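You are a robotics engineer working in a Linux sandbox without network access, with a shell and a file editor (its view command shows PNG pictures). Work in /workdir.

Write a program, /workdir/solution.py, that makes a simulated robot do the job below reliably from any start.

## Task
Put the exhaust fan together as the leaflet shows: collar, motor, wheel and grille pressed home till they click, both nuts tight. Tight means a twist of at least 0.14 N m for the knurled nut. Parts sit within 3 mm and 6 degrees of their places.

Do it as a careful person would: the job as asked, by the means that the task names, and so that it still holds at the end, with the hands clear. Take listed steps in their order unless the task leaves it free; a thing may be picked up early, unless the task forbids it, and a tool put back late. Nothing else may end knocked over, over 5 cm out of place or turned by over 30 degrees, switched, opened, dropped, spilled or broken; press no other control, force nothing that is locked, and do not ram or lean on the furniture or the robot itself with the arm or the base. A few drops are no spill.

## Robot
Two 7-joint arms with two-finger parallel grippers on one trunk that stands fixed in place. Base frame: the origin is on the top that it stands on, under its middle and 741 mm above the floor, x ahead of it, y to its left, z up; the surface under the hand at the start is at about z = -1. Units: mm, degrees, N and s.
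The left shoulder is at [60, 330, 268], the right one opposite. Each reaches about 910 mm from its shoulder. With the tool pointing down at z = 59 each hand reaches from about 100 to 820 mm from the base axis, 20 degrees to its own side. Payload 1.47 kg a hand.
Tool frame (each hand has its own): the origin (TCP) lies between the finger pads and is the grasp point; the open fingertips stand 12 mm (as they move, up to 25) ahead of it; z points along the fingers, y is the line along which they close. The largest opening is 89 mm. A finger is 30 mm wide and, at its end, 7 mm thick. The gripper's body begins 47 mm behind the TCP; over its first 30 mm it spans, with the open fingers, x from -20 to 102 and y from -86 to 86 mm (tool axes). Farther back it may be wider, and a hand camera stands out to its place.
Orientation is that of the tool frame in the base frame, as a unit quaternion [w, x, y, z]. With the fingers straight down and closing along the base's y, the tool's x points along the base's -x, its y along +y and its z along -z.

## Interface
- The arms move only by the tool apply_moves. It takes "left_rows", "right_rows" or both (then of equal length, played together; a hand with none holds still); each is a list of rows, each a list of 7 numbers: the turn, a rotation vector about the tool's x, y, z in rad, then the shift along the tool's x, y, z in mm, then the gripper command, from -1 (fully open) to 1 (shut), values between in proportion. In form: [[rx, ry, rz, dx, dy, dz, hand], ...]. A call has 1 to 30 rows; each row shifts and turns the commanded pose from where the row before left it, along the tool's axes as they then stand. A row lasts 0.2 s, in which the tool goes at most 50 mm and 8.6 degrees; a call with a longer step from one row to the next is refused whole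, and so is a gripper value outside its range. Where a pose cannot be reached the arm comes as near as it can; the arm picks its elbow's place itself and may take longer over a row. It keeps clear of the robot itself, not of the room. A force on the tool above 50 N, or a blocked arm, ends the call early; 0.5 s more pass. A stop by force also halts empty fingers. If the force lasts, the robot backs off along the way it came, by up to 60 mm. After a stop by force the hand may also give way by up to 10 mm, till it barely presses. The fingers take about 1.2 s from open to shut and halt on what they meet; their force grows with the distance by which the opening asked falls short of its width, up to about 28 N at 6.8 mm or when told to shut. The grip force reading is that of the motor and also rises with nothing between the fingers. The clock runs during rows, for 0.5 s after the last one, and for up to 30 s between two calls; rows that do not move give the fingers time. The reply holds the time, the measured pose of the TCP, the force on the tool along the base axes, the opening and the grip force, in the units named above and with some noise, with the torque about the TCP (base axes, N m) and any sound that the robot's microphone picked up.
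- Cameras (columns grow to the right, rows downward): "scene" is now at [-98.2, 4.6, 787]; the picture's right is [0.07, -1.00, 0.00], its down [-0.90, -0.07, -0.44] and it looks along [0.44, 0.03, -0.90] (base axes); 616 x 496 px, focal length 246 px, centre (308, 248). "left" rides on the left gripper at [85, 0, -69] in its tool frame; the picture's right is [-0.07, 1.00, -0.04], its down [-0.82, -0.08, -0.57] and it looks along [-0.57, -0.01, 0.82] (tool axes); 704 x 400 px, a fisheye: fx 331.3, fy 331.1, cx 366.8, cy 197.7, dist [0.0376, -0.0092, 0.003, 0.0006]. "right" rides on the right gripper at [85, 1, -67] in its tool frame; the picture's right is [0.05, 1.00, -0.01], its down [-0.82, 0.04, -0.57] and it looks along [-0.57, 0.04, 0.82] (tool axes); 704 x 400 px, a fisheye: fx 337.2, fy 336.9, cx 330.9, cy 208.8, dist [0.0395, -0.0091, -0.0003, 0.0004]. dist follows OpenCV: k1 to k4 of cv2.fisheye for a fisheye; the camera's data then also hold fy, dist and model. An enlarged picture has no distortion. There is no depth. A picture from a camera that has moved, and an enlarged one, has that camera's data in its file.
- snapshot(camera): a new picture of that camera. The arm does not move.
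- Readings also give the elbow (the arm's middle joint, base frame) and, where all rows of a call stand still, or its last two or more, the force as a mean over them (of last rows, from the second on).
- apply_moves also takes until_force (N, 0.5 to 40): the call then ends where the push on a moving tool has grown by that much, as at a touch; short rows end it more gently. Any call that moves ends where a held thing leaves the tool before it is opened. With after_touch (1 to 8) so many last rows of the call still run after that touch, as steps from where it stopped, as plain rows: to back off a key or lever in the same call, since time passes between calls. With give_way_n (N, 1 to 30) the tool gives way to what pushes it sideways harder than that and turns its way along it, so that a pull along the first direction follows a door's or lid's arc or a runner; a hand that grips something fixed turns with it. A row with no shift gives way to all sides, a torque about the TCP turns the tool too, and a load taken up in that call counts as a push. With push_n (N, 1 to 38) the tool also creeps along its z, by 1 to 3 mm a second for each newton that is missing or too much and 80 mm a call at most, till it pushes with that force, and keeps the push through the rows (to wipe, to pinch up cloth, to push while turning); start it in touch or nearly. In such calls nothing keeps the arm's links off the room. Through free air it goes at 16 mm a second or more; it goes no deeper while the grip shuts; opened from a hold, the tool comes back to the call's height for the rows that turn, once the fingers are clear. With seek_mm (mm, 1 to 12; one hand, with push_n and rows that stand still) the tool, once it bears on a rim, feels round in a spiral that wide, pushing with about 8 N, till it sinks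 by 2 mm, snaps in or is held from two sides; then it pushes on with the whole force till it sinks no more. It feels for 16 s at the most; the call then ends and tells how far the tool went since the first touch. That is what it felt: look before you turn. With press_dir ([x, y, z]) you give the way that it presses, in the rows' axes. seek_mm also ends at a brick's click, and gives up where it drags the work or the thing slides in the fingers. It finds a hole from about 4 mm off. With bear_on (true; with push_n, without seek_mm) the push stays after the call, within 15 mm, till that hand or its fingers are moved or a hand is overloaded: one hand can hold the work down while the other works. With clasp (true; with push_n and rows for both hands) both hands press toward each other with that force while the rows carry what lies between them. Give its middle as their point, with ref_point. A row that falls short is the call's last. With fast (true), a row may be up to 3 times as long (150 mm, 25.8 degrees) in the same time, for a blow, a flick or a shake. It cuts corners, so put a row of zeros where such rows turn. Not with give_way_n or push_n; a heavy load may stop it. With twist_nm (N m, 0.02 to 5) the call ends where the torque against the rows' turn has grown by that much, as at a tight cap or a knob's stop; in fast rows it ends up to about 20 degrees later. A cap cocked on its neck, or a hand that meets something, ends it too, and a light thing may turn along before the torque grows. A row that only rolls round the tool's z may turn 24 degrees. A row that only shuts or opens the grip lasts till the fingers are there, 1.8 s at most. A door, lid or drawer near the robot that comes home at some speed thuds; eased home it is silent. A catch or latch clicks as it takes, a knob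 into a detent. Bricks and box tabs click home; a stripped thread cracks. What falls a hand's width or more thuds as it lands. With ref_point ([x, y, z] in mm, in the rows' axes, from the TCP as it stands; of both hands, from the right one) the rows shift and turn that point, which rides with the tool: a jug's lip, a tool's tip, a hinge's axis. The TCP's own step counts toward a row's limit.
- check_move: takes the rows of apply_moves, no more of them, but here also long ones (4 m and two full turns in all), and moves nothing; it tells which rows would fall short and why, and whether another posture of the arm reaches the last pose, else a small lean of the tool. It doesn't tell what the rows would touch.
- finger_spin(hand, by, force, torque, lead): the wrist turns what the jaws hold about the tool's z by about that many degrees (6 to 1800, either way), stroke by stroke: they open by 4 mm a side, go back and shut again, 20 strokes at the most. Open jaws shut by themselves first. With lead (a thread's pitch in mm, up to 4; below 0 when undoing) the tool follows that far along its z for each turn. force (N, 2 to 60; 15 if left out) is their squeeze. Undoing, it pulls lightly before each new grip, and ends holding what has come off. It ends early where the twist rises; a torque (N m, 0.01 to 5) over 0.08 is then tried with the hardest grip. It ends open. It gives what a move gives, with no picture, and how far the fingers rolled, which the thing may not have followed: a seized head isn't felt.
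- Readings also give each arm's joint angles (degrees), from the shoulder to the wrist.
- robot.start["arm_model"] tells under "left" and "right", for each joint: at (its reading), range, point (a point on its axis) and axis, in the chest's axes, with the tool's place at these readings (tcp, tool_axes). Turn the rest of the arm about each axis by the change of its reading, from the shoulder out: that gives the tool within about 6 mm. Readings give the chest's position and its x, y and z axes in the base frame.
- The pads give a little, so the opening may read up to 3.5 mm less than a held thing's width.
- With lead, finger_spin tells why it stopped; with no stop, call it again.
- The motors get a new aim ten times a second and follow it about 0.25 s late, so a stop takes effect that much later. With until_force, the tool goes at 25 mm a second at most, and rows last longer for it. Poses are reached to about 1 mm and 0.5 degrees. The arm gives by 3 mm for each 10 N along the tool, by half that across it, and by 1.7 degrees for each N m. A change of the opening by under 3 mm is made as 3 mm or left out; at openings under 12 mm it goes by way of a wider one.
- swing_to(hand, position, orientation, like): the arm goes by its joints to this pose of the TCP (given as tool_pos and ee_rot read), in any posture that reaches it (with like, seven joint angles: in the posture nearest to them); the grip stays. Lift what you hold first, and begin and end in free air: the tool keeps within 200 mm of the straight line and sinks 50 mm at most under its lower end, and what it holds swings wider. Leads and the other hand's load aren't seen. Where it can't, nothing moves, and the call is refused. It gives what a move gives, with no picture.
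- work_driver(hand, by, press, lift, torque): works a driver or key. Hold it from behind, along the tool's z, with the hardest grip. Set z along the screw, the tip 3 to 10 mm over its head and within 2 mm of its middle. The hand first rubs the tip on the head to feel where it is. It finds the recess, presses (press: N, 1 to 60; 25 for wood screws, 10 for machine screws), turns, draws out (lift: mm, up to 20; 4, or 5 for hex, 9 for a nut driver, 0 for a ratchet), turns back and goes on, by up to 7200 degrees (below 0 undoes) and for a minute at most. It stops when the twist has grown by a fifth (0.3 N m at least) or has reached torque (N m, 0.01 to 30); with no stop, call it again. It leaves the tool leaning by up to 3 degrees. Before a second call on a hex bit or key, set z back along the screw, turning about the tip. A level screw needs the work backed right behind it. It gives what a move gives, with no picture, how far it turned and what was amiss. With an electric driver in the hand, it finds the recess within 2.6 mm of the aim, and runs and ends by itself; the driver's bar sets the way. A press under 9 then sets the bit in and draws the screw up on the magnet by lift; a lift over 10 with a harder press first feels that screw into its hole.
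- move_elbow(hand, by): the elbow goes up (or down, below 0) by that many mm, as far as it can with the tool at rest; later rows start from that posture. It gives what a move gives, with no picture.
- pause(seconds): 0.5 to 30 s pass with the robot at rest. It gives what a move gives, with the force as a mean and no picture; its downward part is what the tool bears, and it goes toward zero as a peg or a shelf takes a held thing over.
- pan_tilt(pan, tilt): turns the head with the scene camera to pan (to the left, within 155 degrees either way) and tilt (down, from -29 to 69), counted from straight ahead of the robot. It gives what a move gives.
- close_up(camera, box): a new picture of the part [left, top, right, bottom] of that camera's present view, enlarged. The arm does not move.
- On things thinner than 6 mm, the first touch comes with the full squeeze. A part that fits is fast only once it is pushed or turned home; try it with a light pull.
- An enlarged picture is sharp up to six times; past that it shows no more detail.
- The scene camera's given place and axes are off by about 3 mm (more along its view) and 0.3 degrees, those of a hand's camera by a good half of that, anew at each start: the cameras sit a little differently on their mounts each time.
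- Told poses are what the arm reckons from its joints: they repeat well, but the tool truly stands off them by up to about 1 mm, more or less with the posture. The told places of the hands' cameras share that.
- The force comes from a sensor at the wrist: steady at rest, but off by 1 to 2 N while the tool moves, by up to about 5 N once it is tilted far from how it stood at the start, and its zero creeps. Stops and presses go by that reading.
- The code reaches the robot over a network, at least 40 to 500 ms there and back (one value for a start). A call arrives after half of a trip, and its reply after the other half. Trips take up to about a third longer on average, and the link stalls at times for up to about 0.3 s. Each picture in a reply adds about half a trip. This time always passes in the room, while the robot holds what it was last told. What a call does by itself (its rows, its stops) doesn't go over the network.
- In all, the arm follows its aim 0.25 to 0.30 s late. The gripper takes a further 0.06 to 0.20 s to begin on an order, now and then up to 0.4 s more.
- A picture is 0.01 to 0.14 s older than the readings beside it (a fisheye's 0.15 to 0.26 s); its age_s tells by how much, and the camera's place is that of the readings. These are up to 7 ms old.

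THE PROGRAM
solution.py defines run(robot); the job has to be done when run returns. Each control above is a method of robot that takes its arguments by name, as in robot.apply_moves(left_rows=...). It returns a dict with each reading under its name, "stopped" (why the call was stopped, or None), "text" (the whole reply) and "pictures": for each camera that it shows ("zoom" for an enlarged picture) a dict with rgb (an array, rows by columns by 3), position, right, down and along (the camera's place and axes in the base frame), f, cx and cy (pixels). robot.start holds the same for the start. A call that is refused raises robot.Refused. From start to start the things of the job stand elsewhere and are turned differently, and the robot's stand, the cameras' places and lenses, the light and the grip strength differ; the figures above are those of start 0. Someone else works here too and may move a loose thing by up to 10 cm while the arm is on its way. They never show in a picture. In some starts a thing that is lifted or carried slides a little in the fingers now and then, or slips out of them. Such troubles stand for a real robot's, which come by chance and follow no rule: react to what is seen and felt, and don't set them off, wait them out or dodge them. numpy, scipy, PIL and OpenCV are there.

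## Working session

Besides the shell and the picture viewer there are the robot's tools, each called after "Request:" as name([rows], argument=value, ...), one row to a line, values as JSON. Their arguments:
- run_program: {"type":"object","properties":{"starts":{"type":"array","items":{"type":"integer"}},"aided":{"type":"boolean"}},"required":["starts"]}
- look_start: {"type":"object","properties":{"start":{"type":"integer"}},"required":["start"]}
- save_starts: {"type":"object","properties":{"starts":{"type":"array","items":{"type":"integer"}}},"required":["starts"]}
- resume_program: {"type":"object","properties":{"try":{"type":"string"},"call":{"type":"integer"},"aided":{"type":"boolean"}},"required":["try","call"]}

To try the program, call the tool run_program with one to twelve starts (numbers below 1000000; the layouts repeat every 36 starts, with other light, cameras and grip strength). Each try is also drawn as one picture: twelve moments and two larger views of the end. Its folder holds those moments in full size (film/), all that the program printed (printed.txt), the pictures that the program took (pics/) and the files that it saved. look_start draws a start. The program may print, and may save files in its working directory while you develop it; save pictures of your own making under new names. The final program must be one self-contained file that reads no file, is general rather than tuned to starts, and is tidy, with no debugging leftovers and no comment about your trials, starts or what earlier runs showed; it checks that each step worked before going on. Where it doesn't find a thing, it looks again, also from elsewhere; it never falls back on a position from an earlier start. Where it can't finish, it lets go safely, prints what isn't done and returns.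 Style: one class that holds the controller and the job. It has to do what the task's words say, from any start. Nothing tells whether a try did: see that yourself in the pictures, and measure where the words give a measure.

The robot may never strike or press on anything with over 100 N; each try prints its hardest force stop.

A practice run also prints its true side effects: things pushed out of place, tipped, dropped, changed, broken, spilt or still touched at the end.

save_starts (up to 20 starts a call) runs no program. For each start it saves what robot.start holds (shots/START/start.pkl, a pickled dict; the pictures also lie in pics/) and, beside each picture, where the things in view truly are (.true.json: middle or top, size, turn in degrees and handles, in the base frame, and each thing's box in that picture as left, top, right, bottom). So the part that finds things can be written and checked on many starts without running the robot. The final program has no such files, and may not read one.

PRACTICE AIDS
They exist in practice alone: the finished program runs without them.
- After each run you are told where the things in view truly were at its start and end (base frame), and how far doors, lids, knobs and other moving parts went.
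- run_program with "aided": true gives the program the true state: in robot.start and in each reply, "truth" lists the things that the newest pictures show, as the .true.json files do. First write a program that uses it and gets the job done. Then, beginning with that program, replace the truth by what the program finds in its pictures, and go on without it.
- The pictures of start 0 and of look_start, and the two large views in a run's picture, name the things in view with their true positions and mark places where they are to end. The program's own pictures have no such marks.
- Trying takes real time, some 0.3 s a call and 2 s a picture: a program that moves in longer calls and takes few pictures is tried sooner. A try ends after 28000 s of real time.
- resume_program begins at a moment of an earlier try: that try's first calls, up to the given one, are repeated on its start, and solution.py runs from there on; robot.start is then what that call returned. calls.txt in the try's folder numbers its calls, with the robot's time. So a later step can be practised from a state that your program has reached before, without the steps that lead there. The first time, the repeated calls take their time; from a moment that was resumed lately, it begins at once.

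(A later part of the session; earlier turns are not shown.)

```bash
cd /workdir && cp -r src v/src_ctx10a && sed -n 1,330p src/e_job.py
```

```text
# ---------------------------------------------------------------- the controller and the job

HANDS = ('left', 'right')
THINGS = ('housing', 'grille', 'plate', 'leaflet', 'wheel', 'collar', 'block', 'flap', 'motor', 'nut 1', 'nut 2')
COVERS = ('plate', 'grille')
ATTEMPTS = 10
EASY_REACH = 430
PROBES = sorted(itertools.product((0, 1.3, -1.3, 2.6, -2.6), repeat=2), key=norm)[:13]
NUT_GRIP = shift(z=4 + fingertip(23)) @ turn('x', 180)
NUT_OPENING = 37
NUT_PITCH = 1.0
NUT_TORQUE = 0.22


def other(hand):
    return HANDS[1 - HANDS.index(hand)]


def cheapest(options):
    return min((option for option in options if np.isfinite(option.cost)), key=lambda option: option.cost, default=None)


def holding(width, hold):
    return width > max(hold.width - 5, 1.2)


def merit(match):
    return match.merit


def spread_out(spots, costs, gap):
    """The spots from the cheapest on, leaving out those within the gap of an earlier one."""
    while np.isfinite(costs).any():
        spot = spots[np.argmin(costs)]
        costs = np.where(norm(spots - spot) < gap, np.inf, costs)
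        yield spot


class FanAssembly:
    """Finds the parts and fits them in the leaflet's order. A step that goes wrong raises RuntimeError."""

    def __init__(self, robot):
        self.robot = robot
        self.state = robot.start
        chest = shift(*self.state['chest position'])
        chest[:3, :3] = np.transpose(self.state['chest axes'])
        self.arms = {hand: make_arm(self.state['arm_model'][hand], chest) for hand in HANDS}
        self.homes = {hand: solve(arm, [shift(*arm.shoulder[:2], 560) @ turn('z', 20 * np.sign(arm.shoulder[1]))
                                        @ shift(340) @ turn('x', 180)])[0][0] for hand, arm in self.arms.items()}
        self.lenses = dict(self.state['pictures'])
        self.mounts = {hand: inverse(self.tool(hand)) @ camera_pose(self.lenses[hand]) for hand in HANDS}
        self.trims = {}
        self.trails = {hand: [] for hand in HANDS}
        self.openings = {hand: FULL_OPENING for hand in HANDS}
        self.table = -5.0
        self.mat = np.zeros((0, 2), np.float32)
        self.pan = None
        self.poses = {}
        self.measured = set()
        self.last_seen = {}
        self.fitted = {}
        self.misses = []
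        self.load = None
        self.heard = ''

    def note(self, *what):
        pass

    def dump(self, tag):
        pass

    # ------------------------------------------------------------ readings and moves

    def tool(self, hand):
        pose = shift(*self.state[hand + '_tool_pos'])
        pose[:3, :3] = Rotation.from_quat(self.state[hand + '_ee_rot'], scalar_first=True).as_matrix()
        return pose

    def angles(self, hand):
        return np.array(self.state[hand + '_joint angles'])

    def width(self, hand):
        return self.state[hand + '_gripper_width']

    def call(self, control, **arguments):
        try:
            reply = getattr(self.robot, control)(**arguments)
        except self.robot.Refused as refusal:
            raise RuntimeError(f'{control} was refused: {refusal}') from refusal
        if 'left_tool_pos' in reply:
            self.state = reply
        self.heard += ''.join(line for line in reply['text'].splitlines() if line.startswith('heard'))
        if self.load:
            name = self.load.name
            self.poses[name] = self.tool(self.load.hand) @ inverse(self.load.tool)
            if not holding(self.width(self.load.hand), self.load) or 'left the tool' in (reply.get('stopped') or ''):
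                self.load = None
                self.lose(name, 'slipped out of the fingers')
        return reply

    def forget(self, name):
        self.last_seen[name] = self.poses.pop(name)
        self.measured.discard(name)

    def lose(self, name, how):
        self.forget(name)
        raise RuntimeError(f'the {name} {how}')

    def play(self, hand, steps, **options):
        """Sends steps of the tool as rows; tells why they were stopped, if they were."""
        jaws = 1 - 2 * float(np.clip(self.openings[hand], 0, FULL_OPENING)) / FULL_OPENING
        rows = [[*np.radians(step[3:]).tolist(), *step[:3].tolist(), jaws] for step in steps]
        for first in range(0, len(rows), 30):
            stopped = self.call('apply_moves', **{hand + '_rows': rows[first:first + 30]}, **options)['stopped']
            if stopped:
                return stopped
        return None

    def move(self, hand, *poses, stride=20.0, **options):
        """Takes the tool along straight lines through the poses; tells how far short of the last it ended."""
        track = [self.tool(hand)]
        for pose in poses:
            start = track[-1]
            far, turned = apart(start, pose)
            count = int(max(far / stride, turned / 6)) + 1
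            track += [between(start, pose, (i + 1) / count) for i in range(count)]
        self.play(hand, [to_step(inverse(a) @ b) for a, b in zip(track, track[1:] + track[-1:])], **options)
        return apart(self.tool(hand), poses[-1])[0]

    def push_down(self, hand, force):
        """Pushes straight down, giving way sideways."""
        self.play(hand, np.zeros((6, 6)), push_n=force, press_dir=(-self.tool(hand)[2, :3]).tolist(), give_way_n=2)

    def grip(self, hand, opening):
        self.openings[hand] = opening
        self.play(hand, np.zeros((1, 6)))
        return self.width(hand)

    def swing(self, hand, angles, pose=None, splits=2):
        """Takes the arm to a posture; where that is refused, in shorter legs and at last by rows."""
        pose = forward(self.arms[hand], angles[None])[0][0] if pose is None else pose
        try:
            stopped = self.call('swing_to', hand=hand, position=pose[:3, 3].tolist(), like=angles.tolist(),
                                orientation=Rotation.from_matrix(pose[:3, :3]).as_quat(scalar_first=True).tolist())['stopped']
        except RuntimeError as trouble:
            if not trouble.__cause__:
                raise
            stopped = not splits and self.move(hand, pose) > 5
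            for stop, end in (((self.angles(hand) + angles) / 2, None), (angles, pose)) if splits else ():
                self.swing(hand, stop, end, splits - 1)
        if stopped:
            raise RuntimeError(f'the {hand} arm was stopped on its way')
        self.trails[hand].append(angles)
        self.arms[hand].turned = angles[0] + angles[2]

    # ------------------------------------------------------------ room to move

    def limbs(self, hand, posture, berth=0):
        return [limb(a[0], b[0], radius + berth) for a, b, radius in skeleton(self.arms[hand], posture[None])]

    def stands(self):
        return MAST + [(ARM_BASE, shift(*arm.shoulder[:2])) for arm in self.arms.values()]

    def shape(self, name):
        return assembly(tuple(self.fitted.items())) if name == 'housing' else shape_of(name)

    def things(self, *left_out):
        return [(self.shape(name).hull, pose) for name, pose in self.poses.items() if name not in left_out]

    def obstacles(self, *left_out):
        found = self.things(*left_out)
        if 'leaflet' in self.poses:
            found.append((LEAFLET_STAND, self.poses['leaflet'] @ turn('x', -60)))
        return found

    def mat_frame(self):
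        """The mat's middle, with x along its length, and its half length and half width."""
        middle, size, angle = cv2.minAreaRect(self.mat)
        return shift(*middle) @ turn('z', angle + 90 * (size[1] > size[0])), max(size) / 2, min(size) / 2

    def inside_mat(self, points):
        """How far the points lie inside the mat's edges."""
        frame, *half = self.mat_frame()
        return (half - np.abs(apply(inverse(frame), points)[..., :2])).min(-1)

    def beyond_mat(self):
        """The room past the mat's ends, where other things may stand."""
        frame, half, _ = self.mat_frame()
        edge = max(half, MAT_LENGTH - half) + 70
        return [([box((edge * s, 2000 * s), 2000, (-100, 480))], frame) for s in SIDES]

    def gauge(self, hand, idle, opening, left_out=None, load=None):
        """A function that gives, for postures, the least gap that arm, hand and load leave to all else."""
        arm = self.arms[hand]
        around = self.obstacles(left_out) + self.limbs(other(hand), idle, berth=15) + [
            (finger_solids(FULL_OPENING) + palm_solids(FULL_OPENING), forward(self.arms[other(hand)], idle[None])[0][0])]
        table, beyond = [([box(3000, 3000, (-500, 0))], shift(z=self.table))], self.beyond_mat()
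        points, radii = hand_balls(round(opening))
        if load is not None:
            points, radii = np.r_[points, load], np.r_[radii, np.full(len(load), 0.1)]

        def gaps(postures):
            balls, links = carried(forward(arm, postures)[0], points), skeleton(arm, postures)
            shoulder, girth = arm_balls(links[:2])
            return np.minimum.reduce([clearance(around + self.stands() + beyond, balls, radii),
                                      clearance(table, balls[:, radii > 0], radii[radii > 0]),
                                      clearance(beyond, *arm_balls(links[9:])),
                                      clearance(around + MAST + table, *arm_balls(links)),
                                      (norm(balls[:, ::9, None] - shoulder[:, None]) - girth - 15).min((1, 2))])
        return gaps

    def rate(self, hand, tools, opening, back, left_out=None):
        """A cost for bringing the tool to each pose from back(pose); infinite where it cannot be done."""
        arm, gaps = self.arms[hand], self.gauge(hand, self.homes[other(hand)], opening, left_out)
        tools = np.array(tools).reshape(-1, 4, 4)
        good = (lean(-tools[:, :3, 2].T) < STEEPEST) & (norm(drawn_back(tools, 247)[:, :3, 3] - arm.shoulder) < 730)
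        postures, worst, least = elbow_up(arm, tools), np.zeros(len(tools)), np.full(len(tools), np.inf)
        for share in (0, 1, 0.25, 0.55):
            if good.any():
                postures[good], good[good] = solve(arm, (tools + share * (back(tools) - tools))[good], postures[good])
            if good.any():
                worst, least[good] = np.maximum(worst, strain(arm, postures)), np.minimum(least[good], gaps(postures[good]))
                good &= least > 1.4
        doubt = sum(np.exp(-(norm(tools[:, :3, 3] - missed[:3, 3]) / 70) ** 2)
                    * (1.5 + 3 * np.exp(-((tools[:, :3, :3] - missed[:3, :3]) ** 2).sum((1, 2))))
                    for by, missed in self.misses if by == hand)
        costs = worst + doubt + 3 * np.maximum(0, 1 - least / 30) ** 2 + (lean(-tools[:, :3, 2].T) / 45) ** 2
        return np.where(good & (doubt < 7), costs, np.inf)

    def ways_out(self, hand, posture, detours):
        """Postures over which the arm may leave this one: with the tool raised, drawn toward home or tucked in."""
        arm, home = self.arms[hand], self.homes[hand]
        tool = forward(arm, posture[None])[0][0]
        aside = [np.zeros(2)] + [(40 if angle % 60 else 130) * turn('z', angle)[:2, 0] for angle in range(0, 360, 30)]
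        aside += [spot[:2] - tool[:2, 3] for spot in detours]
        lifted, reached = solve(arm, [shift(*xy, z) @ tool for z in (50, 140) for xy in aside], posture)
        but_turns = np.array([0, 1, 0, 1, 1, 1, 0])
        pulls = (home - posture) * but_turns, (home - posture) * [1, 1, 1, 1, 1, 1, 0], (TUCKED - posture) * but_turns
        return [*lifted[reached], *(posture + share * pull for share in (0.25, 0.5, 1) for pull in pulls)]

    def safe_ground(self, postures):
        """How far the load keeps from the mat's edges, from the housing's opening and from a great height."""
        middle = apply(inverse(self.load.tool), [shape_of(self.load.name).middle])
        spots = carried(forward(self.arms[self.load.hand], postures)[0], middle)[:, 0]
        off = np.abs(apply(inverse(self.poses['housing']), spots)[:, :2]).max(1) - (50 if 'plate' in self.fitted else 95)
        return np.c_[self.inside_mat(spots) / 3, off, self.table + 300 - spots[:, 2]]

    def route(self, hand, goal):
        """The postures of a short way to the goal that keeps clear of everything, and a load over safe ground if it can."""
        start, load, corners = self.angles(hand), {}, []
        if self.load and self.load.hand == hand:
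            load = {'left_out': self.load.name, 'load': apply(inverse(self.load.tool), shape_of(self.load.name).skin)}
            if 'housing' in self.poses:
                corners = [apply(self.poses['housing'], (160 * a, 160 * b, 0)) for a in SIDES for b in SIDES]
        gaps = self.gauge(hand, self.angles(other(hand)), self.width(hand), **load)
        ends, trail = np.array([start, goal]), [start, *self.trails[hand][:-6:-1]]
        at_ends = gaps(ends)
        at_ends = np.minimum(at_ends, 0.6 * at_ends) - 2

        def free(a, b):
            path = np.linspace(a, b, int(length(a, b) / 20) + 2)
            if detours and (self.safe_ground(path) < np.minimum(self.safe_ground(ends).min(0) - 10, 30)).any():
                return False
            wanted = np.minimum(berth, (at_ends + berth / 300 * length(path[:, None], ends)).min(1))
            return all((gaps(path[some]) > wanted[some]).all() for some in (slice(0, None, 5), slice(None)))

        def joined(heads, tails):
            ways = [(np.array(head + tail[::-1]), len(head)) for head in heads for tail in tails]
            ways.sort(key=lambda entry: length(entry[0][:-1], entry[0][1:]).sum())
            return next((list(way) for way, seam in ways[:400] if free(way[seam - 1], way[seam])), None)

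        def sidestep():
            heads, tails = ([[end]] + [[end, step] for step in self.ways_out(hand, end, detours) if free(end, step)] for end in ends)
            heads += itertools.takewhile(lambda way: free(*way[-2:]), (trail[:count] for count in range(2, len(trail) + 1)))
            return joined(heads, tails)

        for berth, detours in [(25, corners)] * bool(corners) + [(30, []), (14, []), (5, [])]:
            if way := joined([[start]], [[goal]]) or sidestep() or berth < 20 and wander(start, goal, self.homes[hand], free):
                return [stop for a, b in zip(way, way[1:]) for stop in np.linspace(
                    a, b, int(max(abs((b - a)[[0, 2]].sum()) / 70, np.abs(b - a).max() / 120)) + 2)[1:]]
        raise RuntimeError(f'there is no free way for the {hand} arm')

    def park(self, *hands):
        for hand in hands:
            if np.abs(self.angles(hand) - self.homes[hand]).max() > 12 and not (self.load and self.load.hand == hand):
                for stop in self.route(hand, self.homes[hand]):
                    self.swing(hand, stop)

    def travel(self, hand, pose, then, opening=None):
        """Takes the tool to the pose, in a posture from which it can go on to the pose then, and sets its opening."""
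        opening = self.openings[hand] if opening is None else opening
        self.park(other(hand))
        self.misses.append((hand, then))
        goal, reached = solve(self.arms[hand], [pose], solve(self.arms[hand], [then])[0])
        if not reached[0]:
            raise RuntimeError(f'the {hand} arm does not reach')
        if opening < self.openings[hand] and self.gauge(hand, self.homes[other(hand)], opening)(self.angles(hand)[None]) > 35:
            self.grip(hand, opening)
        stops = self.route(hand, goal[0])
        for stop in stops[:-1]:
            self.swing(hand, stop)
        self.swing(hand, goal[0], pose)
        if opening != self.openings[hand]:
            self.grip(hand, opening)
        self.misses.pop()

    # ------------------------------------------------------------ looking

    def zoom(self, camera, low, high):
        size = self.lenses[camera]['rgb'].shape[1::-1]
        low = np.clip(low, 0, np.subtract(size, 40))
        picture = self.call('close_up', camera=camera,
                            box=[int(v) for v in (*low, *np.clip(high, low + 40, size))])['pictures']['zoom']
        bodies = self.stands()
        for hand in HANDS:
            palm = palm_solids(self.width(hand))
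            bodies += self.limbs(hand, self.angles(hand))[:8 if hand == camera else None]
            bodies.append((finger_solids(self.width(hand)) + (palm[:2] + palm[4:] if hand == camera else palm),
                           self.tool(hand)))
        return make_view(picture, self.trims.get(camera, np.eye(4)), bodies)

    def pixels(self, camera, points):
        eye = self.tool(camera) @ self.mounts[camera] if camera in HANDS else camera_pose(self.lenses[camera])
        return lens_pixels(self.lenses[camera], apply(inverse(eye), points))

    def look(self, camera, *names, margin=20):
        """An enlarged view of the things, taken once the arm has settled."""
        self.call('pause', seconds=0.5)
```

```bash
cd /workdir && sed -n 36,62p src/c_vision.py; sed -n 224,345p src/c_vision.py
```

```text
def doubled(normals):
    return np.stack([normals[..., 0] ** 2 - normals[..., 1] ** 2, 2 * normals[..., 0] * normals[..., 1]], -1)


def make_view(picture, mount, robot_bodies):
    """An undistorted picture, made ready for matching."""
    image = cv2.GaussianBlur(16 * np.sqrt(picture['rgb'].astype(np.float32) + 20), (0, 0), 0.9)
    dx, dy = slopes(image)
    faint = max(2.5 * float(np.median(np.hypot(norm(dx[::4, ::4]), norm(dy[::4, ::4])))), 1.2)
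    return SimpleNamespace(rgb=picture['rgb'], image=image, dx=dx, dy=dy, faint=min(faint, 4.0),
                           field=edge_field(dx, dy, 1.5 * min(faint, 4.0)), pose=camera_pose(picture) @ mount,
                           f=picture['f'], centre=np.array([picture['cx'], picture['cy']]) - 0.5,
                           size=np.array(image.shape[1::-1]), robot=robot_bodies)


def project(view, points):
    local = apply(inverse(view.pose), points)
    return view.centre + view.f * local[..., :2] / np.maximum(local[..., 2:], 1.0)


def in_frame(view, pixels, border=3):
    return ((pixels >= border) & (pixels <= view.size - 1 - border)).all(-1)


def sample(image, pixels):
    return cv2.remap(image, pixels.astype(np.float32), None, cv2.INTER_LINEAR, borderMode=cv2.BORDER_REPLICATE)
            total += norm(np.diff(sample(view.image, rings).mean(0), 2, axis=0)).mean()
    return total


def tones(view):
    """Log brightness and log red-to-blue ratio of each pixel, counted from those of the blue mat."""
    if not hasattr(view, 'tones'):
        logs = np.log(cv2.blur(view.rgb, (3, 3)).astype(np.float32) + 10)
        both = np.dstack([logs.mean(2), logs[..., 0] - logs[..., 2]])
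        some = both[::8, ::8].reshape(-1, 2)
        view.tones = both - np.median(some[some[:, 1] <= np.percentile(some[:, 1], 20)], axis=0)
    return view.tones


def coloured(part, values):
    light, warmth = np.moveaxis(values, -1, 0)
    return (part.light[0] < light) & (light < part.light[1]) & (part.warmth[0] < warmth) & (warmth < part.warmth[1])


def colour_share(part, pose, views, others=()):
    """How much of the part's face has the part's colour in the views."""
    middle = apply(pose, part.middle)
    points, values = middle + 0.85 * (apply(pose, part.skin) - middle), [np.zeros((0, 2))]
    for view in views:
        shown = points[in_frame(view, project(view, points))]
        shown = shown[in_sight(shown, view.pose[:3, 3], others and [*view.robot, *others])]
        if len(shown):
            values.append(sample(tones(view), project(view, shown)[None])[0])
    values = np.concatenate(values)
    return coloured(part, values).sum() / max(len(values), 10) * (values[:, 1] > part.warmest).any()


def mat_points(view):
    """Points of the table's plane at which the view shows the blue mat that the robot stands on."""
    ticks = np.arange(-1400.0, 1400.0, 10.0)
    grid = np.stack(np.meshgrid(ticks, ticks, [0.0]), -1)[:, :, 0]
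    pixels = project(view, grid)
    shown = in_frame(view, pixels)
    light, warmth = np.moveaxis(sample(tones(view), pixels), -1, 0)
    near = norm(grid) < 350
    bluest = near & (warmth <= np.percentile(warmth[near], 25))
    unlike = np.maximum(np.abs(warmth - np.median(warmth[bluest])), np.abs(light - np.median(light[bluest])) / 3.6)
    found = []
    for tolerance in (0.11, 0.14, 0.17, 0.2):
        patches = cv2.morphologyEx((shown & (unlike < tolerance)).astype(np.uint8), cv2.MORPH_OPEN, np.ones((5, 5), np.uint8))
        _, labels, sizes, _ = cv2.connectedComponentsWithStats(patches)
        patches[sizes[labels, cv2.CC_STAT_AREA] < 200] = 0
        groups = cv2.connectedComponents(cv2.dilate(patches, np.ones((31, 31), np.uint8)))[1]
        points = grid[(patches > 0) & (groups == np.median(groups[bluest]))][:, :2].astype(np.float32)
        excess = np.sort(cv2.minAreaRect(points)[1]) - (MAT_WIDTH, MAT_LENGTH)
        found.append((np.maximum(-excess, 3 * (excess - 20)).clip(0).sum(), points))
    return min(found, key=lambda entry: entry[0])[1]


def make_plan(views, table, low, high, cell=1.25):
    """The edges of views that were all taken from one place, as seen from above on the table's plane."""
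    eye, size = views[0].pose[:3, 3], np.ceil((high - low) / cell).astype(int)
    field = np.zeros((*size[::-1], 2), np.float32)
    for view in views:
        to_pixels = (np.c_[view.f * np.eye(3, 2), [*view.centre, 1]]
                     @ (inverse(view.pose) @ shift(*low, table))[:3, [0, 1, 3]] * [cell, cell, 1])
        coarser = max(cell * view.f / (eye[2] - table), 1.0)
        layers = cv2.GaussianBlur(view.image, (0, 0), 0.35 * coarser), np.pad(np.full(view.size[::-1] - 6, 255, np.uint8), 3)
        image, inside = (cv2.warpPerspective(layer, to_pixels, size, flags=cv2.INTER_LINEAR | cv2.WARP_INVERSE_MAP,
                                             borderMode=cv2.BORDER_REPLICATE) for layer in layers)
        left, top, width, height = cv2.boundingRect(inside)
        patch = np.s_[max(top - 3, 0):top + height + 3, max(left - 3, 0):left + width + 3]
        edges = edge_field(*slopes(image[patch]), 1.5 * view.faint * np.sqrt(coarser))
        np.copyto(field[patch], edges, where=inside[patch][..., None] == 255)
    return SimpleNamespace(field=field, eye=eye, table=table, low=low, high=high, cell=cell)


def blank_out(plan, points):
    """Takes the edges of a known thing, given by points on its skin, out of the plan."""
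    rays = points - plan.eye
    cells = (plan.eye[:2] + rays[:, :2] * (plan.table - plan.eye[2]) / np.minimum(rays[:, 2:], -1) - plan.low) / plan.cell
    cv2.fillConvexPoly(plan.field, cv2.convexHull(np.clip(cells, -9000, 9000).astype(np.int32)), 0)


def likely_poses(part, rest, plan, count=150):
    """The poses on the table at which the part's level edges meet the plan's edges best."""
    points, along = apply(rest, part.points), part.along @ rest[:3, :3].T
    eyes = [apply(inverse(rest) @ turn('z', a), [400, 0, 800]) for a in range(20, 360, 90)]
    use = (np.abs(along[:, 2]) < 0.1) & (sum(~hidden(part.solids, part.points, eye) for eye in eyes) >= 3)
    points, directions = points[use], -doubled(along[use, :2])
    levels = np.round(points[:, 2] / 8)
    extent = norm(points[:, :2]).max()
    cell = float(np.clip(extent / 18, 1.5, 7))
    half = int(extent / cell) + 2
    size = tuple(int(n) for n in (plan.high - plan.low) / cell)
    smooth = cv2.GaussianBlur(plan.field, (0, 0), 0.6 * cell / plan.cell)
    layers = []
    for level in np.unique(levels):
        if np.mean(levels == level) > 0.04:
            grow = (plan.eye[2] - plan.table) / (plan.eye[2] - plan.table - points[levels == level, 2].mean())
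            corner = plan.eye[:2] + grow * (plan.low - half * cell - plan.eye[:2]) - plan.low
            layers.append((levels == level, cv2.warpAffine(
                smooth, np.c_[np.eye(2) * grow * cell, corner] / plan.cell, (size[0] + 2 * half, size[1] + 2 * half),
                flags=cv2.INTER_LINEAR | cv2.WARP_INVERSE_MAP)))
    repeat = part.repeat if rest[2, 2] > 0.99 else 360
    best, best_yaw = np.full(size[::-1], -np.inf, np.float32), np.zeros(size[::-1], np.float32)
    for yaw in np.linspace(0, repeat, int(np.radians(repeat) * extent / (1.8 * cell)) + 1, endpoint=False):
        column, row = np.round(apply(turn('z', yaw), points)[:, :2] / cell).astype(int).T + half
        turned = directions @ turn('z', 2 * yaw)[:2, :2].T
        merit = 0.0
        for chosen, layer in layers:
            pattern = np.zeros((2 * half + 1, 2 * half + 1, 2), np.float32)
            np.add.at(pattern, (row[chosen], column[chosen]), turned[chosen])
            merit = merit + cv2.matchTemplate(layer, pattern, cv2.TM_CCORR)
        best_yaw[merit > best] = yaw
        best = np.maximum(best, merit)
    rows, columns = np.nonzero((best == cv2.dilate(best, np.ones((7, 7), np.uint8))) & (best > 0.03 * len(points)))
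    order = np.argsort(-best[rows, columns])[:count]
    return [shift(*(plan.low + cell * np.array([c, r])), plan.table) @ turn('z', best_yaw[r, c]) @ rest
            for r, c in zip(rows[order], columns[order])]


CELLS = 12


@functools.lru_cache(1)
def aspects(name):
```

```bash
cd /workdir && sed -n 330,690p src/e_job.py
```

```text
        self.call('pause', seconds=0.5)
        pixels = self.pixels(camera, np.concatenate([apply(self.poses[n], self.shape(n).skin) for n in names]))
        if camera in HANDS:
            middle = np.array([self.lenses[camera]['cx'], self.lenses[camera]['cy']])
            pixels = np.clip(pixels, middle - [235, 200], middle + [235, 130])
        return self.zoom(camera, pixels.min(0) - margin, pixels.max(0) + margin)

    def wide_view(self, hand):
        self.call('pause', seconds=0.5)
        middle = self.lenses[hand]['cx']
        return self.zoom(hand, (middle - 200, 0), (middle + 200, 380))

    def scene_views(self, pan):
        """Enlarged views of all of the mat that the head sees in that direction."""
        if pan != self.pan:
            self.call('pan_tilt', pan=pan, tilt=62)
            self.call('pause', seconds=0.5)
            self.pan, self.lenses['scene'] = pan, self.call('snapshot', camera='scene')['pictures']['scene']
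        shown = mat_points(make_view(self.lenses['scene'], np.eye(4), []))
        if not len(shown):
            return []
        self.mat = cv2.convexHull(np.r_[self.mat, shown])[:, 0]
        pixels = self.pixels('scene', np.concatenate([np.c_[shown, np.full(len(shown), z)] for z in (0, 100)]))
        low, tile = pixels.min(0), np.ptp(pixels, axis=0) / (3, 2)
        return [self.zoom('scene', low + tile * at - 3, low + tile * at + tile + 3) for at in np.ndindex(3, 2)]

    def visit(self, point, distance=130):
        """Brings a hand's camera over the point, and tells which hand that is."""
        best = self.best_hand([shift(*point) @ turn('z', yaw) @ turn('y', 180 + tilt) @ shift(0.4 * distance - 50, 0, -distance)
                               for yaw in range(0, 360, 30) for tilt in (0, -25, 25, -50, 50)], FULL_OPENING)
        self.travel(best.hand, best.tool, then=best.tool)
        return best.hand

    def outlooks(self):
        """Groups of views of the mat, each from one place; the later ones are taken only if they are asked for."""
        behind = 'housing' in self.poses and self.poses['housing'][0, 3] < -50
        if not behind:
            yield self.scene_views(0)
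        if not len(self.mat) or self.mat[:, 0].min() < -250:
            yield self.scene_views(155)
        if behind:
            yield self.scene_views(0)
        for hand in HANDS:
            yield [self.wide_view(hand)]

    def gap(self, name, pose):
        """How far a thing at that pose would be from the table and all else; negative where there is no room for it."""
        part = shape_of(name)
        taken = [apply(at, shape_of(known).middle) for known, at in self.poses.items() if known not in ('housing', 'block')]
        taken += [apply(self.poses['housing'], place + shape_of(known).middle)
                  for known, place in self.fitted.items() if 'housing' in self.poses and shape_of(known) is part]
        skin, stands = apply(pose, part.skin)[None], self.stands() + self.obstacles(*THINGS)
        if any(norm(apply(pose, part.middle) - middle) < 18 for middle in taken) or clearance(stands, skin)[0] < -12:
            return -np.inf
        return min(clearance(self.things('leaflet'), skin)[0], skin[..., 2].min() - self.table)

    def guesses(self, name, views):
        """Poses at which the views may show the thing lying on the mat."""
        part = self.shape(name)
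        if name == 'flap' and 'block' in self.poses:
            yield raised(self.poses['block'], 8)
        corners = cv2.boxPoints(cv2.minAreaRect(self.mat))
        plan = make_plan(views, self.table, corners.min(0) - 150, corners.max(0) + 150)
        for known, pose in self.poses.items():
            blank_out(plan, apply(pose, self.shape(known).skin))
        for rest in part.rests if name in self.last_seen else [part.rests[name in ('collar', 'leaflet', 'flap')]]:
            poses = (pose for pose in likely_poses(part, rest, plan) if self.inside_mat(apply(pose, part.middle)) > -20
                     and self.gap(name, pose) > -9 and colour_share(part, pose, views) > 0.45)
            if name == 'leaflet':
                yield from (pose for pose in poses if unit(plan.eye - pose[:3, 3]) @ pose[:3, 2] > 0.3)
            yield from itertools.islice(poses, 4)

    def search(self, name, outlooks):
        """Looks for a thing on the mat, from one place after another till it is sure; gives its best match."""
        part, others, best = self.shape(name), self.things(), SimpleNamespace(merit=0.0)
        spread = (16, 5, 3, 1, SURE, 2) if name == 'leaflet' else flat(4, 4)
        for views in filter(None, outlooks if len(self.mat) else ()):
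            for pose in self.guesses(name, views):
                found = fit(part, pose, views, spread, others, shift(*apply(pose, part.middle)) @ turn('z', heading(pose[:3, 0])))
                if name in LOOKALIKES:
                    found = fit(part, self.right_way_round(name, found.pose, views), views, flat(2, 2), others)
                self.note('search', name, found)
                best = max(best, changed(found, merit=found.score * min(1, 0.5 + found.seen)), key=merit)
                if best.merit > 0.66:
                    return best
        return best

    def leftover(self, view):
        return unexplained(view, [(self.shape(name), pose) for name, pose in self.poses.items()])

    def tumbled_guesses(self, name, views, spot, reach):
        """Poses of any turn, around the spot, at which the views may show the part; each with a frame that faces the eye."""
        part, found, given = shape_of(name), [], np.zeros((0, 3, 3))
        grid = self.mat_spots(part.radius / 9)
        for view in map(self.leftover, views):
            for height in (45,) if view.pose[2, 3] > 600 else (15, 60, 105):
                found += tumbled_poses(name, view, grid[norm(grid - spot) < reach] + height * UP)
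        for _, pose, frame in sorted(found, key=lambda entry: -entry[0])[:5000]:
            marks = apply(pose, part.middle + part.radius * np.array([(0, 0, 0), (0, 0, 1), (part.repeat == 360, 0, 0)]))
            if (norm(marks - given).max(1) > 0.3 * part.radius + 10).all():
                given = np.r_[given, [marks]]
                if self.gap(name, pose) > -24 and colour_share(part, pose, views) > 0.45:
                    yield pose, frame

    def match_closely(self, name, views, spot):
        """The best match for a part that may lie anyhow around the spot, in a hand's views from two sides."""
        part, others, best = shape_of(name), self.things(), SimpleNamespace(merit=0.0)
        rest = [self.leftover(view) for view in views]
        seated = [(raised(self.seating(name, self.last_seen[name]).pose, 2), None)] if name in self.last_seen else []
        for pose, frame in itertools.chain(seated, itertools.islice(self.tumbled_guesses(name, views, spot, 230), 120)):
            found = fit(part, pose, rest, (3, 3, 12, 7, 7, 5), others, frame)
            if found.score > 0.3:
                again = fit(part, found.pose, views if self.seating(name, found.pose).guided else rest, (2, 2, 4, 6, 6, 4), others)
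                found = max(found, again, key=lambda entry: entry.score)
            if -5 < self.gap(name, found.pose) < 9:
                self.note('search', name, found)
                found.merit = found.score * min(1, 0.5 + found.seen, 0.25 + colour_share(part, found.pose, views, others))
                best = max(best, found, key=merit)
            if best.merit > 0.72:
                break
        return best

    def search_closely(self, name, spots):
        """Looks for a part around one spot after another; gives its best match."""
        visited, best = [], SimpleNamespace(merit=0.0)
        while spots and best.merit < max(0.66 - 0.02 * len(visited), 0.5):
            spot = np.array([*spots.pop(0)[:2], self.table + 40])
            if all(norm(spot - before) > 90 for before in visited):
                visited.append(spot)
                with contextlib.suppress(RuntimeError):
                    views = [self.wide_view(self.visit(spot + (0, 55 * s, 0), 300)) for s in SIDES]
                    best = max(best, self.match_closely(name, views, spot), key=merit)
                if best.merit > 0.42:
                    spots.insert(0, apply(best.pose, shape_of(name).middle))
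        return best

    def mat_spots(self, spacing):
        frame, *halves = self.mat_frame()
        ticks = [np.arange(spacing / 2 - half, half, spacing) for half in halves]
        return apply(frame, np.stack(np.meshgrid(*ticks, [self.table]), -1).reshape(-1, 3))

    def rounds(self, view, start):
        """Spots all over the mat: first those that are hidden in the view and near the start."""
        spots = self.mat_spots(30) + 10 * UP
        spots = spots[clearance(self.obstacles() + self.stands(), spots[:, None]) > 5]
        costs = norm(spots - start) + 500 * in_sight(spots, view.pose[:3, 3], self.things() + view.robot)
        return spread_out(spots, costs + 3 * np.maximum(0, 100 - self.inside_mat(spots)), 190)

    def find(self, name, views, outlooks, needed):
        """Finds a thing: from afar and, if it is a part that is needed now and that leaves doubt, from close by."""
        best, middle, lost = self.search(name, outlooks), shape_of(name).middle, name in self.last_seen
        spots = [apply(self.last_seen[name], middle)] if lost else []
        if best.merit > 0.4:
            spots.append(apply(best.pose, middle))
        refuted = len(spots) == 2 and norm(spots[0] - spots[1]) < 20
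        if needed and name in SEATS and (refuted or best.merit < (0.66 if lost else 0.5)):
            start = spots[0] if lost else self.poses['housing'][:3, 3]
            glimpses = itertools.islice(self.tumbled_guesses(name, views, start, 1200), 8 * lost)
            best = self.search_closely(name, [*spots, *(frame[:3, 3] for _, frame in glimpses), *self.rounds(views[0], start)])
        if best.merit > (0.62 if name == 'leaflet' else 0.45):
            self.poses[name] = best.pose
        elif needed:
            raise RuntimeError(f'the {name} was not found')

    def right_way_round(self, name, pose, views):
        """The pose, turned so that the housing's outlet, the collar's tab or a nut's plain band is where it shows."""
        if name.startswith('nut') and ribbing(pose, 2.3, views) > ribbing(pose, 14.7, views):
            return pose @ shift(z=17) @ turn('x', 180)
        twins = [pose @ twin for twin in LOOKALIKES.get(name, ())]
        return max([pose, *twins], key=lambda twin: 10 * (twin is pose)
                   + (len(twins) and evidence(self.shape(name), twin, views, self.things(name))))

    def survey(self, *needed):
        """Checks that the things still lie where they were, and finds those whose place is not known."""
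        self.park(*HANDS)
        names = [name for name in THINGS if name not in self.fitted and not (self.load and self.load.name == name)]
        first, *outlooks = itertools.tee(self.outlooks(), len(names) + 1)
        views = next(first)
        for name in [name for name in names if name in self.poses]:
            found = fit(self.shape(name), self.poses[name], views, flat(5, 2), self.things(name))
            if found.seen > 0.5 and found.score < 0.42:
                self.note('search', name, found)
                self.forget(name)
            elif found.seen > 0.5 and name not in self.measured:
                self.poses[name] = found.pose
        for name, outlook in zip(sorted(names, key=lambda name: name in needed and name in SEATS), outlooks):
            if name not in self.poses:
                self.find(name, views, outlook, name in needed)

    def measure(self, name, view, *guesses, enough=0.7):
        """Learns the exact place of a thing from a hand's view."""
        found = best_fit(self.shape(name), guesses, [view], self.things(name), enough=enough)
        self.note('measure', name, found, view)
        if found.seen > 0.1 and found.score < 0.45:
            self.lose(name, 'is no longer where it was')
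        if found.score >= 0.45:
            self.poses[name] = found.pose
            self.measured.add(name)

    def measure_housing(self, hand):
        """Learns the housing's exact place, and with it the table's height."""
        view, pose = self.look(hand, 'housing'), self.poses['housing']
        if 'housing' not in self.measured:
            pose = fit(self.shape('housing'), pose, [view], (6, 6, 3, SURE, SURE, 2)).pose
            pose = self.right_way_round('housing', pose, [view])
        self.measure('housing', view, (pose, (2, 2, 1, SURE, SURE, 1)), (pose, (8, 8, 1, SURE, SURE, 4)))
        for name in set(self.poses) - self.measured:
            self.poses[name] = raised(self.poses[name], self.poses['housing'][2, 3] - self.table)
        self.table = self.poses['housing'][2, 3]

    def visit_housing(self):
        """Looks at the housing from over its outlet, which shows even when it is covered."""
        hand = self.visit(apply(self.poses['housing'], (60, 0, 110)))
        self.measure_housing(hand)
        return hand

    def measure_load(self):
        """Learns how the part sits in the fingers; it may have slid between them."""
        name, hand = self.load.name, self.load.hand
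        view, pads = self.look(hand, name, margin=35), self.tool(hand) @ shift(z=fingertip(self.load.width) - 8)
        guesses = [(self.poses[name], (slide, 0.2, slide, 0.2, 1.3 * slide, 0.2)) for slide in (1.5, 5, 11)]
        found = best_fit(shape_of(name), guesses, [view], frame=pads, enough=1)
        self.note('load', name, found, view)
        if found.score < 0.4:
            raise RuntimeError(f'the {name} sits askew in the fingers')
        self.poses[name], self.load.tool = found.pose, inverse(found.pose) @ self.tool(hand)

    def stands_on_mat(self):
        """Whether the head sees the mat around the robot, and the arms in front of it."""
        view = make_view(self.lenses['scene'], np.eye(4), [])
        points = np.pad(mat_points(view), ((0, 0), (0, 1)))
        arms = [link for hand in HANDS for link in self.limbs(hand, self.angles(hand), berth=-20)]
        return in_sight(points, view.pose[:3, 3], arms).sum() > 0.92 * len(points)

    def get_ready(self):
        """Raises the arms out of the way, and learns from their fingers how the hands' cameras sit."""
        if not self.stands_on_mat():
            raise RuntimeError('the robot does not stand on the mat with the parts')
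        for hand in HANDS:
            views = []
            for step in (lambda: self.move(hand, raised(self.tool(hand), 100)), lambda: self.swing(hand, self.homes[hand])):
                step()
                pixels = self.pixels(hand, apply(self.tool(hand), FINGER_OUTLINE.points))
                view = self.zoom(hand, pixels.min(0) - 35, pixels.max(0) + 35)
                views.append(changed(view, pose=self.mounts[hand], robot=[]))
            found = fit(FINGER_OUTLINE, np.eye(4), views, (2.5, 2.5, 2.8, 0.15, 0.15, 0.15), frame=self.mounts[hand])
            self.note('trim', found.score, to_step(found.pose))
            if found.score > 0.5:
                self.trims[hand] = inverse(found.pose @ self.mounts[hand]) @ self.mounts[hand]

    # ------------------------------------------------------------ choosing how to take a part

    def comes_free(self, name, pose, lifted, *riders):
        """Whether the part, with those that ride on it, can go straight from one pose to the other."""
        skin, neighbours = self.shape(name).skin, self.obstacles(name, *riders) + self.stands()
        gaps = clearance(neighbours, np.linspace(apply(pose, skin), apply(lifted, skin), 8), enough=2.0)
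        return gaps.min() > gaps[0] - 1.9

    def ways_to_take(self, name, pose):
        """The hands and holds that can take the part at that pose, from above or along the fingers; the easiest first."""
        ways, choices, rises = [], holds(name, pose), self.comes_free(name, pose, raised(pose))

        def works(hold, back):
            if back is raised:
                return rises and slides_off(hold, hold.pose[2, :3])
            return slides_off(hold, -hold.tool[:3, 2]) and self.comes_free(
                name, hold.pose, back(hold.pose @ hold.tool) @ inverse(hold.tool))

        for opening in dict.fromkeys(hold.opening for hold in choices):
            limit = min((way.cost for way in ways), default=np.inf) + 5
            for hand in HANDS:
                group = [hold for hold in choices if hold.opening == opening and hold.cost < limit]
                for back in (raised, drawn_back):
                    costs = self.rate(hand, [hold.pose @ hold.tool for hold in group], opening, back, name)
                    costs = [cost if np.isfinite(cost) and works(hold, back) else np.inf for hold, cost in zip(group, costs)]
                    ways += [changed(hold, hand=hand, back=back, cost=hold.cost + cost)
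                             for hold, cost in zip(group, costs) if np.isfinite(cost)]
                    group = [hold for hold, cost in zip(group, costs) if cost > 4]
        return sorted(ways, key=lambda way: way.cost)

    def best_place(self, way, poses, lift):
        """Of poses for the held part, the one that the hand reaches most easily from above."""
        costs = self.rate(way.hand, poses @ way.tool, min(way.width + 7, FULL_OPENING),
                          lambda tools: raised(tools, lift), way.name)
        while np.isfinite(costs.min()) and not slides_off(way, poses[np.argmin(costs), 2, :3]):
            costs[np.argmin(costs)] = np.inf
        return SimpleNamespace(cost=costs.min(), pose=poses[np.argmin(costs)])

    def open_places(self, name):
        """The poses in the housing's frame at which the part counts as fitted."""
        return np.concatenate([shift(*place) @ likenesses(shape_of(name), 30)
                               for place in SEATS[name].places if place not in self.fitted.values()])

    def best_seat(self, way):
        """The part's easiest place for that hold, and how far above it the hand has to let go."""
        place, housing = SEATS[way.name], self.poses['housing']
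        for height in np.arange(place.loose, max(place.entry - 25, place.loose + 1), 15):
            best = self.best_place(way, raised(housing @ self.open_places(way.name), height), place.clear - height)
            if np.isfinite(best.cost):
                break
        return SimpleNamespace(cost=1.5 * best.cost + height / 15, height=height,
                               pose=inverse(housing) @ raised(best.pose, -height))

    def direct_ways(self, ways, known):
        """The ways with the cost of fitting the part added; known keeps those costs by hand and kind of hold."""
        for way in ways:
            if (way.hand, way.kind) not in known:
                known[way.hand, way.kind] = self.best_seat(way).cost
        return [changed(way, cost=way.cost + known[way.hand, way.kind]) for way in ways]

    def free_spots(self, name, hand):
        """Free places on the mat that this hand and the one nearest to the housing reach well, the best first."""
        radius, spots = shape_of(name).radius, self.mat_spots(20)
        spots = spots[self.inside_mat(spots) > 0.7 * radius + 20]
        room = clearance(self.obstacles(name) + self.stands(), spots[:, None], enough=300.0) - radius
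        goal = self.poses.get('housing', self.poses[name])[:3, 3]
        shoulders = self.arms[hand].shoulder, min((arm.shoulder for arm in self.arms.values()), key=lambda s: norm(s - goal))
        costs = ((norm(spots - self.poses[name][:3, 3]) + norm(spots - goal)) / 700
                 + 6 * np.maximum(0, 1 - room / 80) ** 2 + 2 * np.maximum(0, 1 - self.inside_mat(spots) / 250) ** 2
                 + sum(weight * ((norm(spots[:, :2] - shoulder[:2]) - EASY_REACH) / 200) ** 4
                       for weight, shoulder in zip((1, 0.5), shoulders)))
        return spread_out(spots, np.where(room > 8, costs, np.inf), 100)

    def relay_way(self, name, ways, known):
        """A way to take the part, with targets: poses on the mat from which it is easier to go on."""
        part, options = shape_of(name), []
        upright = part.rests[0] if name != 'flap' else None
        awkward = upright is not None and not any(can_rest(way, upright) for way in ways)
        for rank, hand, rest in itertools.product(range(5), HANDS, part.rests[name == 'flap':]):
            if rank > 1 and cheapest(options) or options and cheapest(options).cost < 3 + 3 * rank:
                break
            gain = lean(self.poses[name][:3, 2]) - lean(rest[:3, 2])
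            suited = {way.kind: way for way in ways[::-1] if way.hand == hand and can_rest(way, rest)}
            spot = next(itertools.islice(self.free_spots(name, hand), rank, None), None) if suited else None
            if spot is None or lean(rest[:3, 2]) > 100:
                continue
            twins = likenesses(part, 30) if rest is upright else np.eye(4)[None]
            for yaw in range(0, 360 // len(twins), 30):
                targets = shift(*spot) @ turn('z', yaw) @ rest @ twins
                option = cheapest(changed(way, targets=targets, cost=way.cost + self.best_place(way, targets, 70).cost)
                                  for way in sorted(suited.values(), key=lambda way: way.cost)[:5])
                if option:
                    onward = self.ways_to_take(name, targets[0])
                    righting = [changed(way, cost=way.cost + (10 if can_rest(way, upright) else 25)) for way in onward
                                if awkward and rest is not upright and (gain > 60 or can_rest(way, upright))]
                    if then := cheapest(self.direct_ways(onward, known) + righting):
                        options.append(changed(option, cost=option.cost + then.cost))
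        return cheapest(options)

    def plan(self, name):
        """How to take the part, with targets where it first has to be put down; None if there is no way."""
        place = apply(self.seating(name).pose, shape_of(name).points)
        around = [body for body in self.obstacles(name) + self.stands() if body[1] is not self.poses['housing']]
        if clearance(around, place[None])[0] < 5:
            return None
        ways, known = self.ways_to_take(name, self.poses[name]), {}
        direct = cheapest(changed(way, targets=None) for way in self.direct_ways(ways, known))
        if direct and direct.cost < ways[0].cost + 6:
            return direct
        relay = self.relay_way(name, ways, known)
        return relay if not direct or relay and relay.cost + 3 < direct.cost else direct
```

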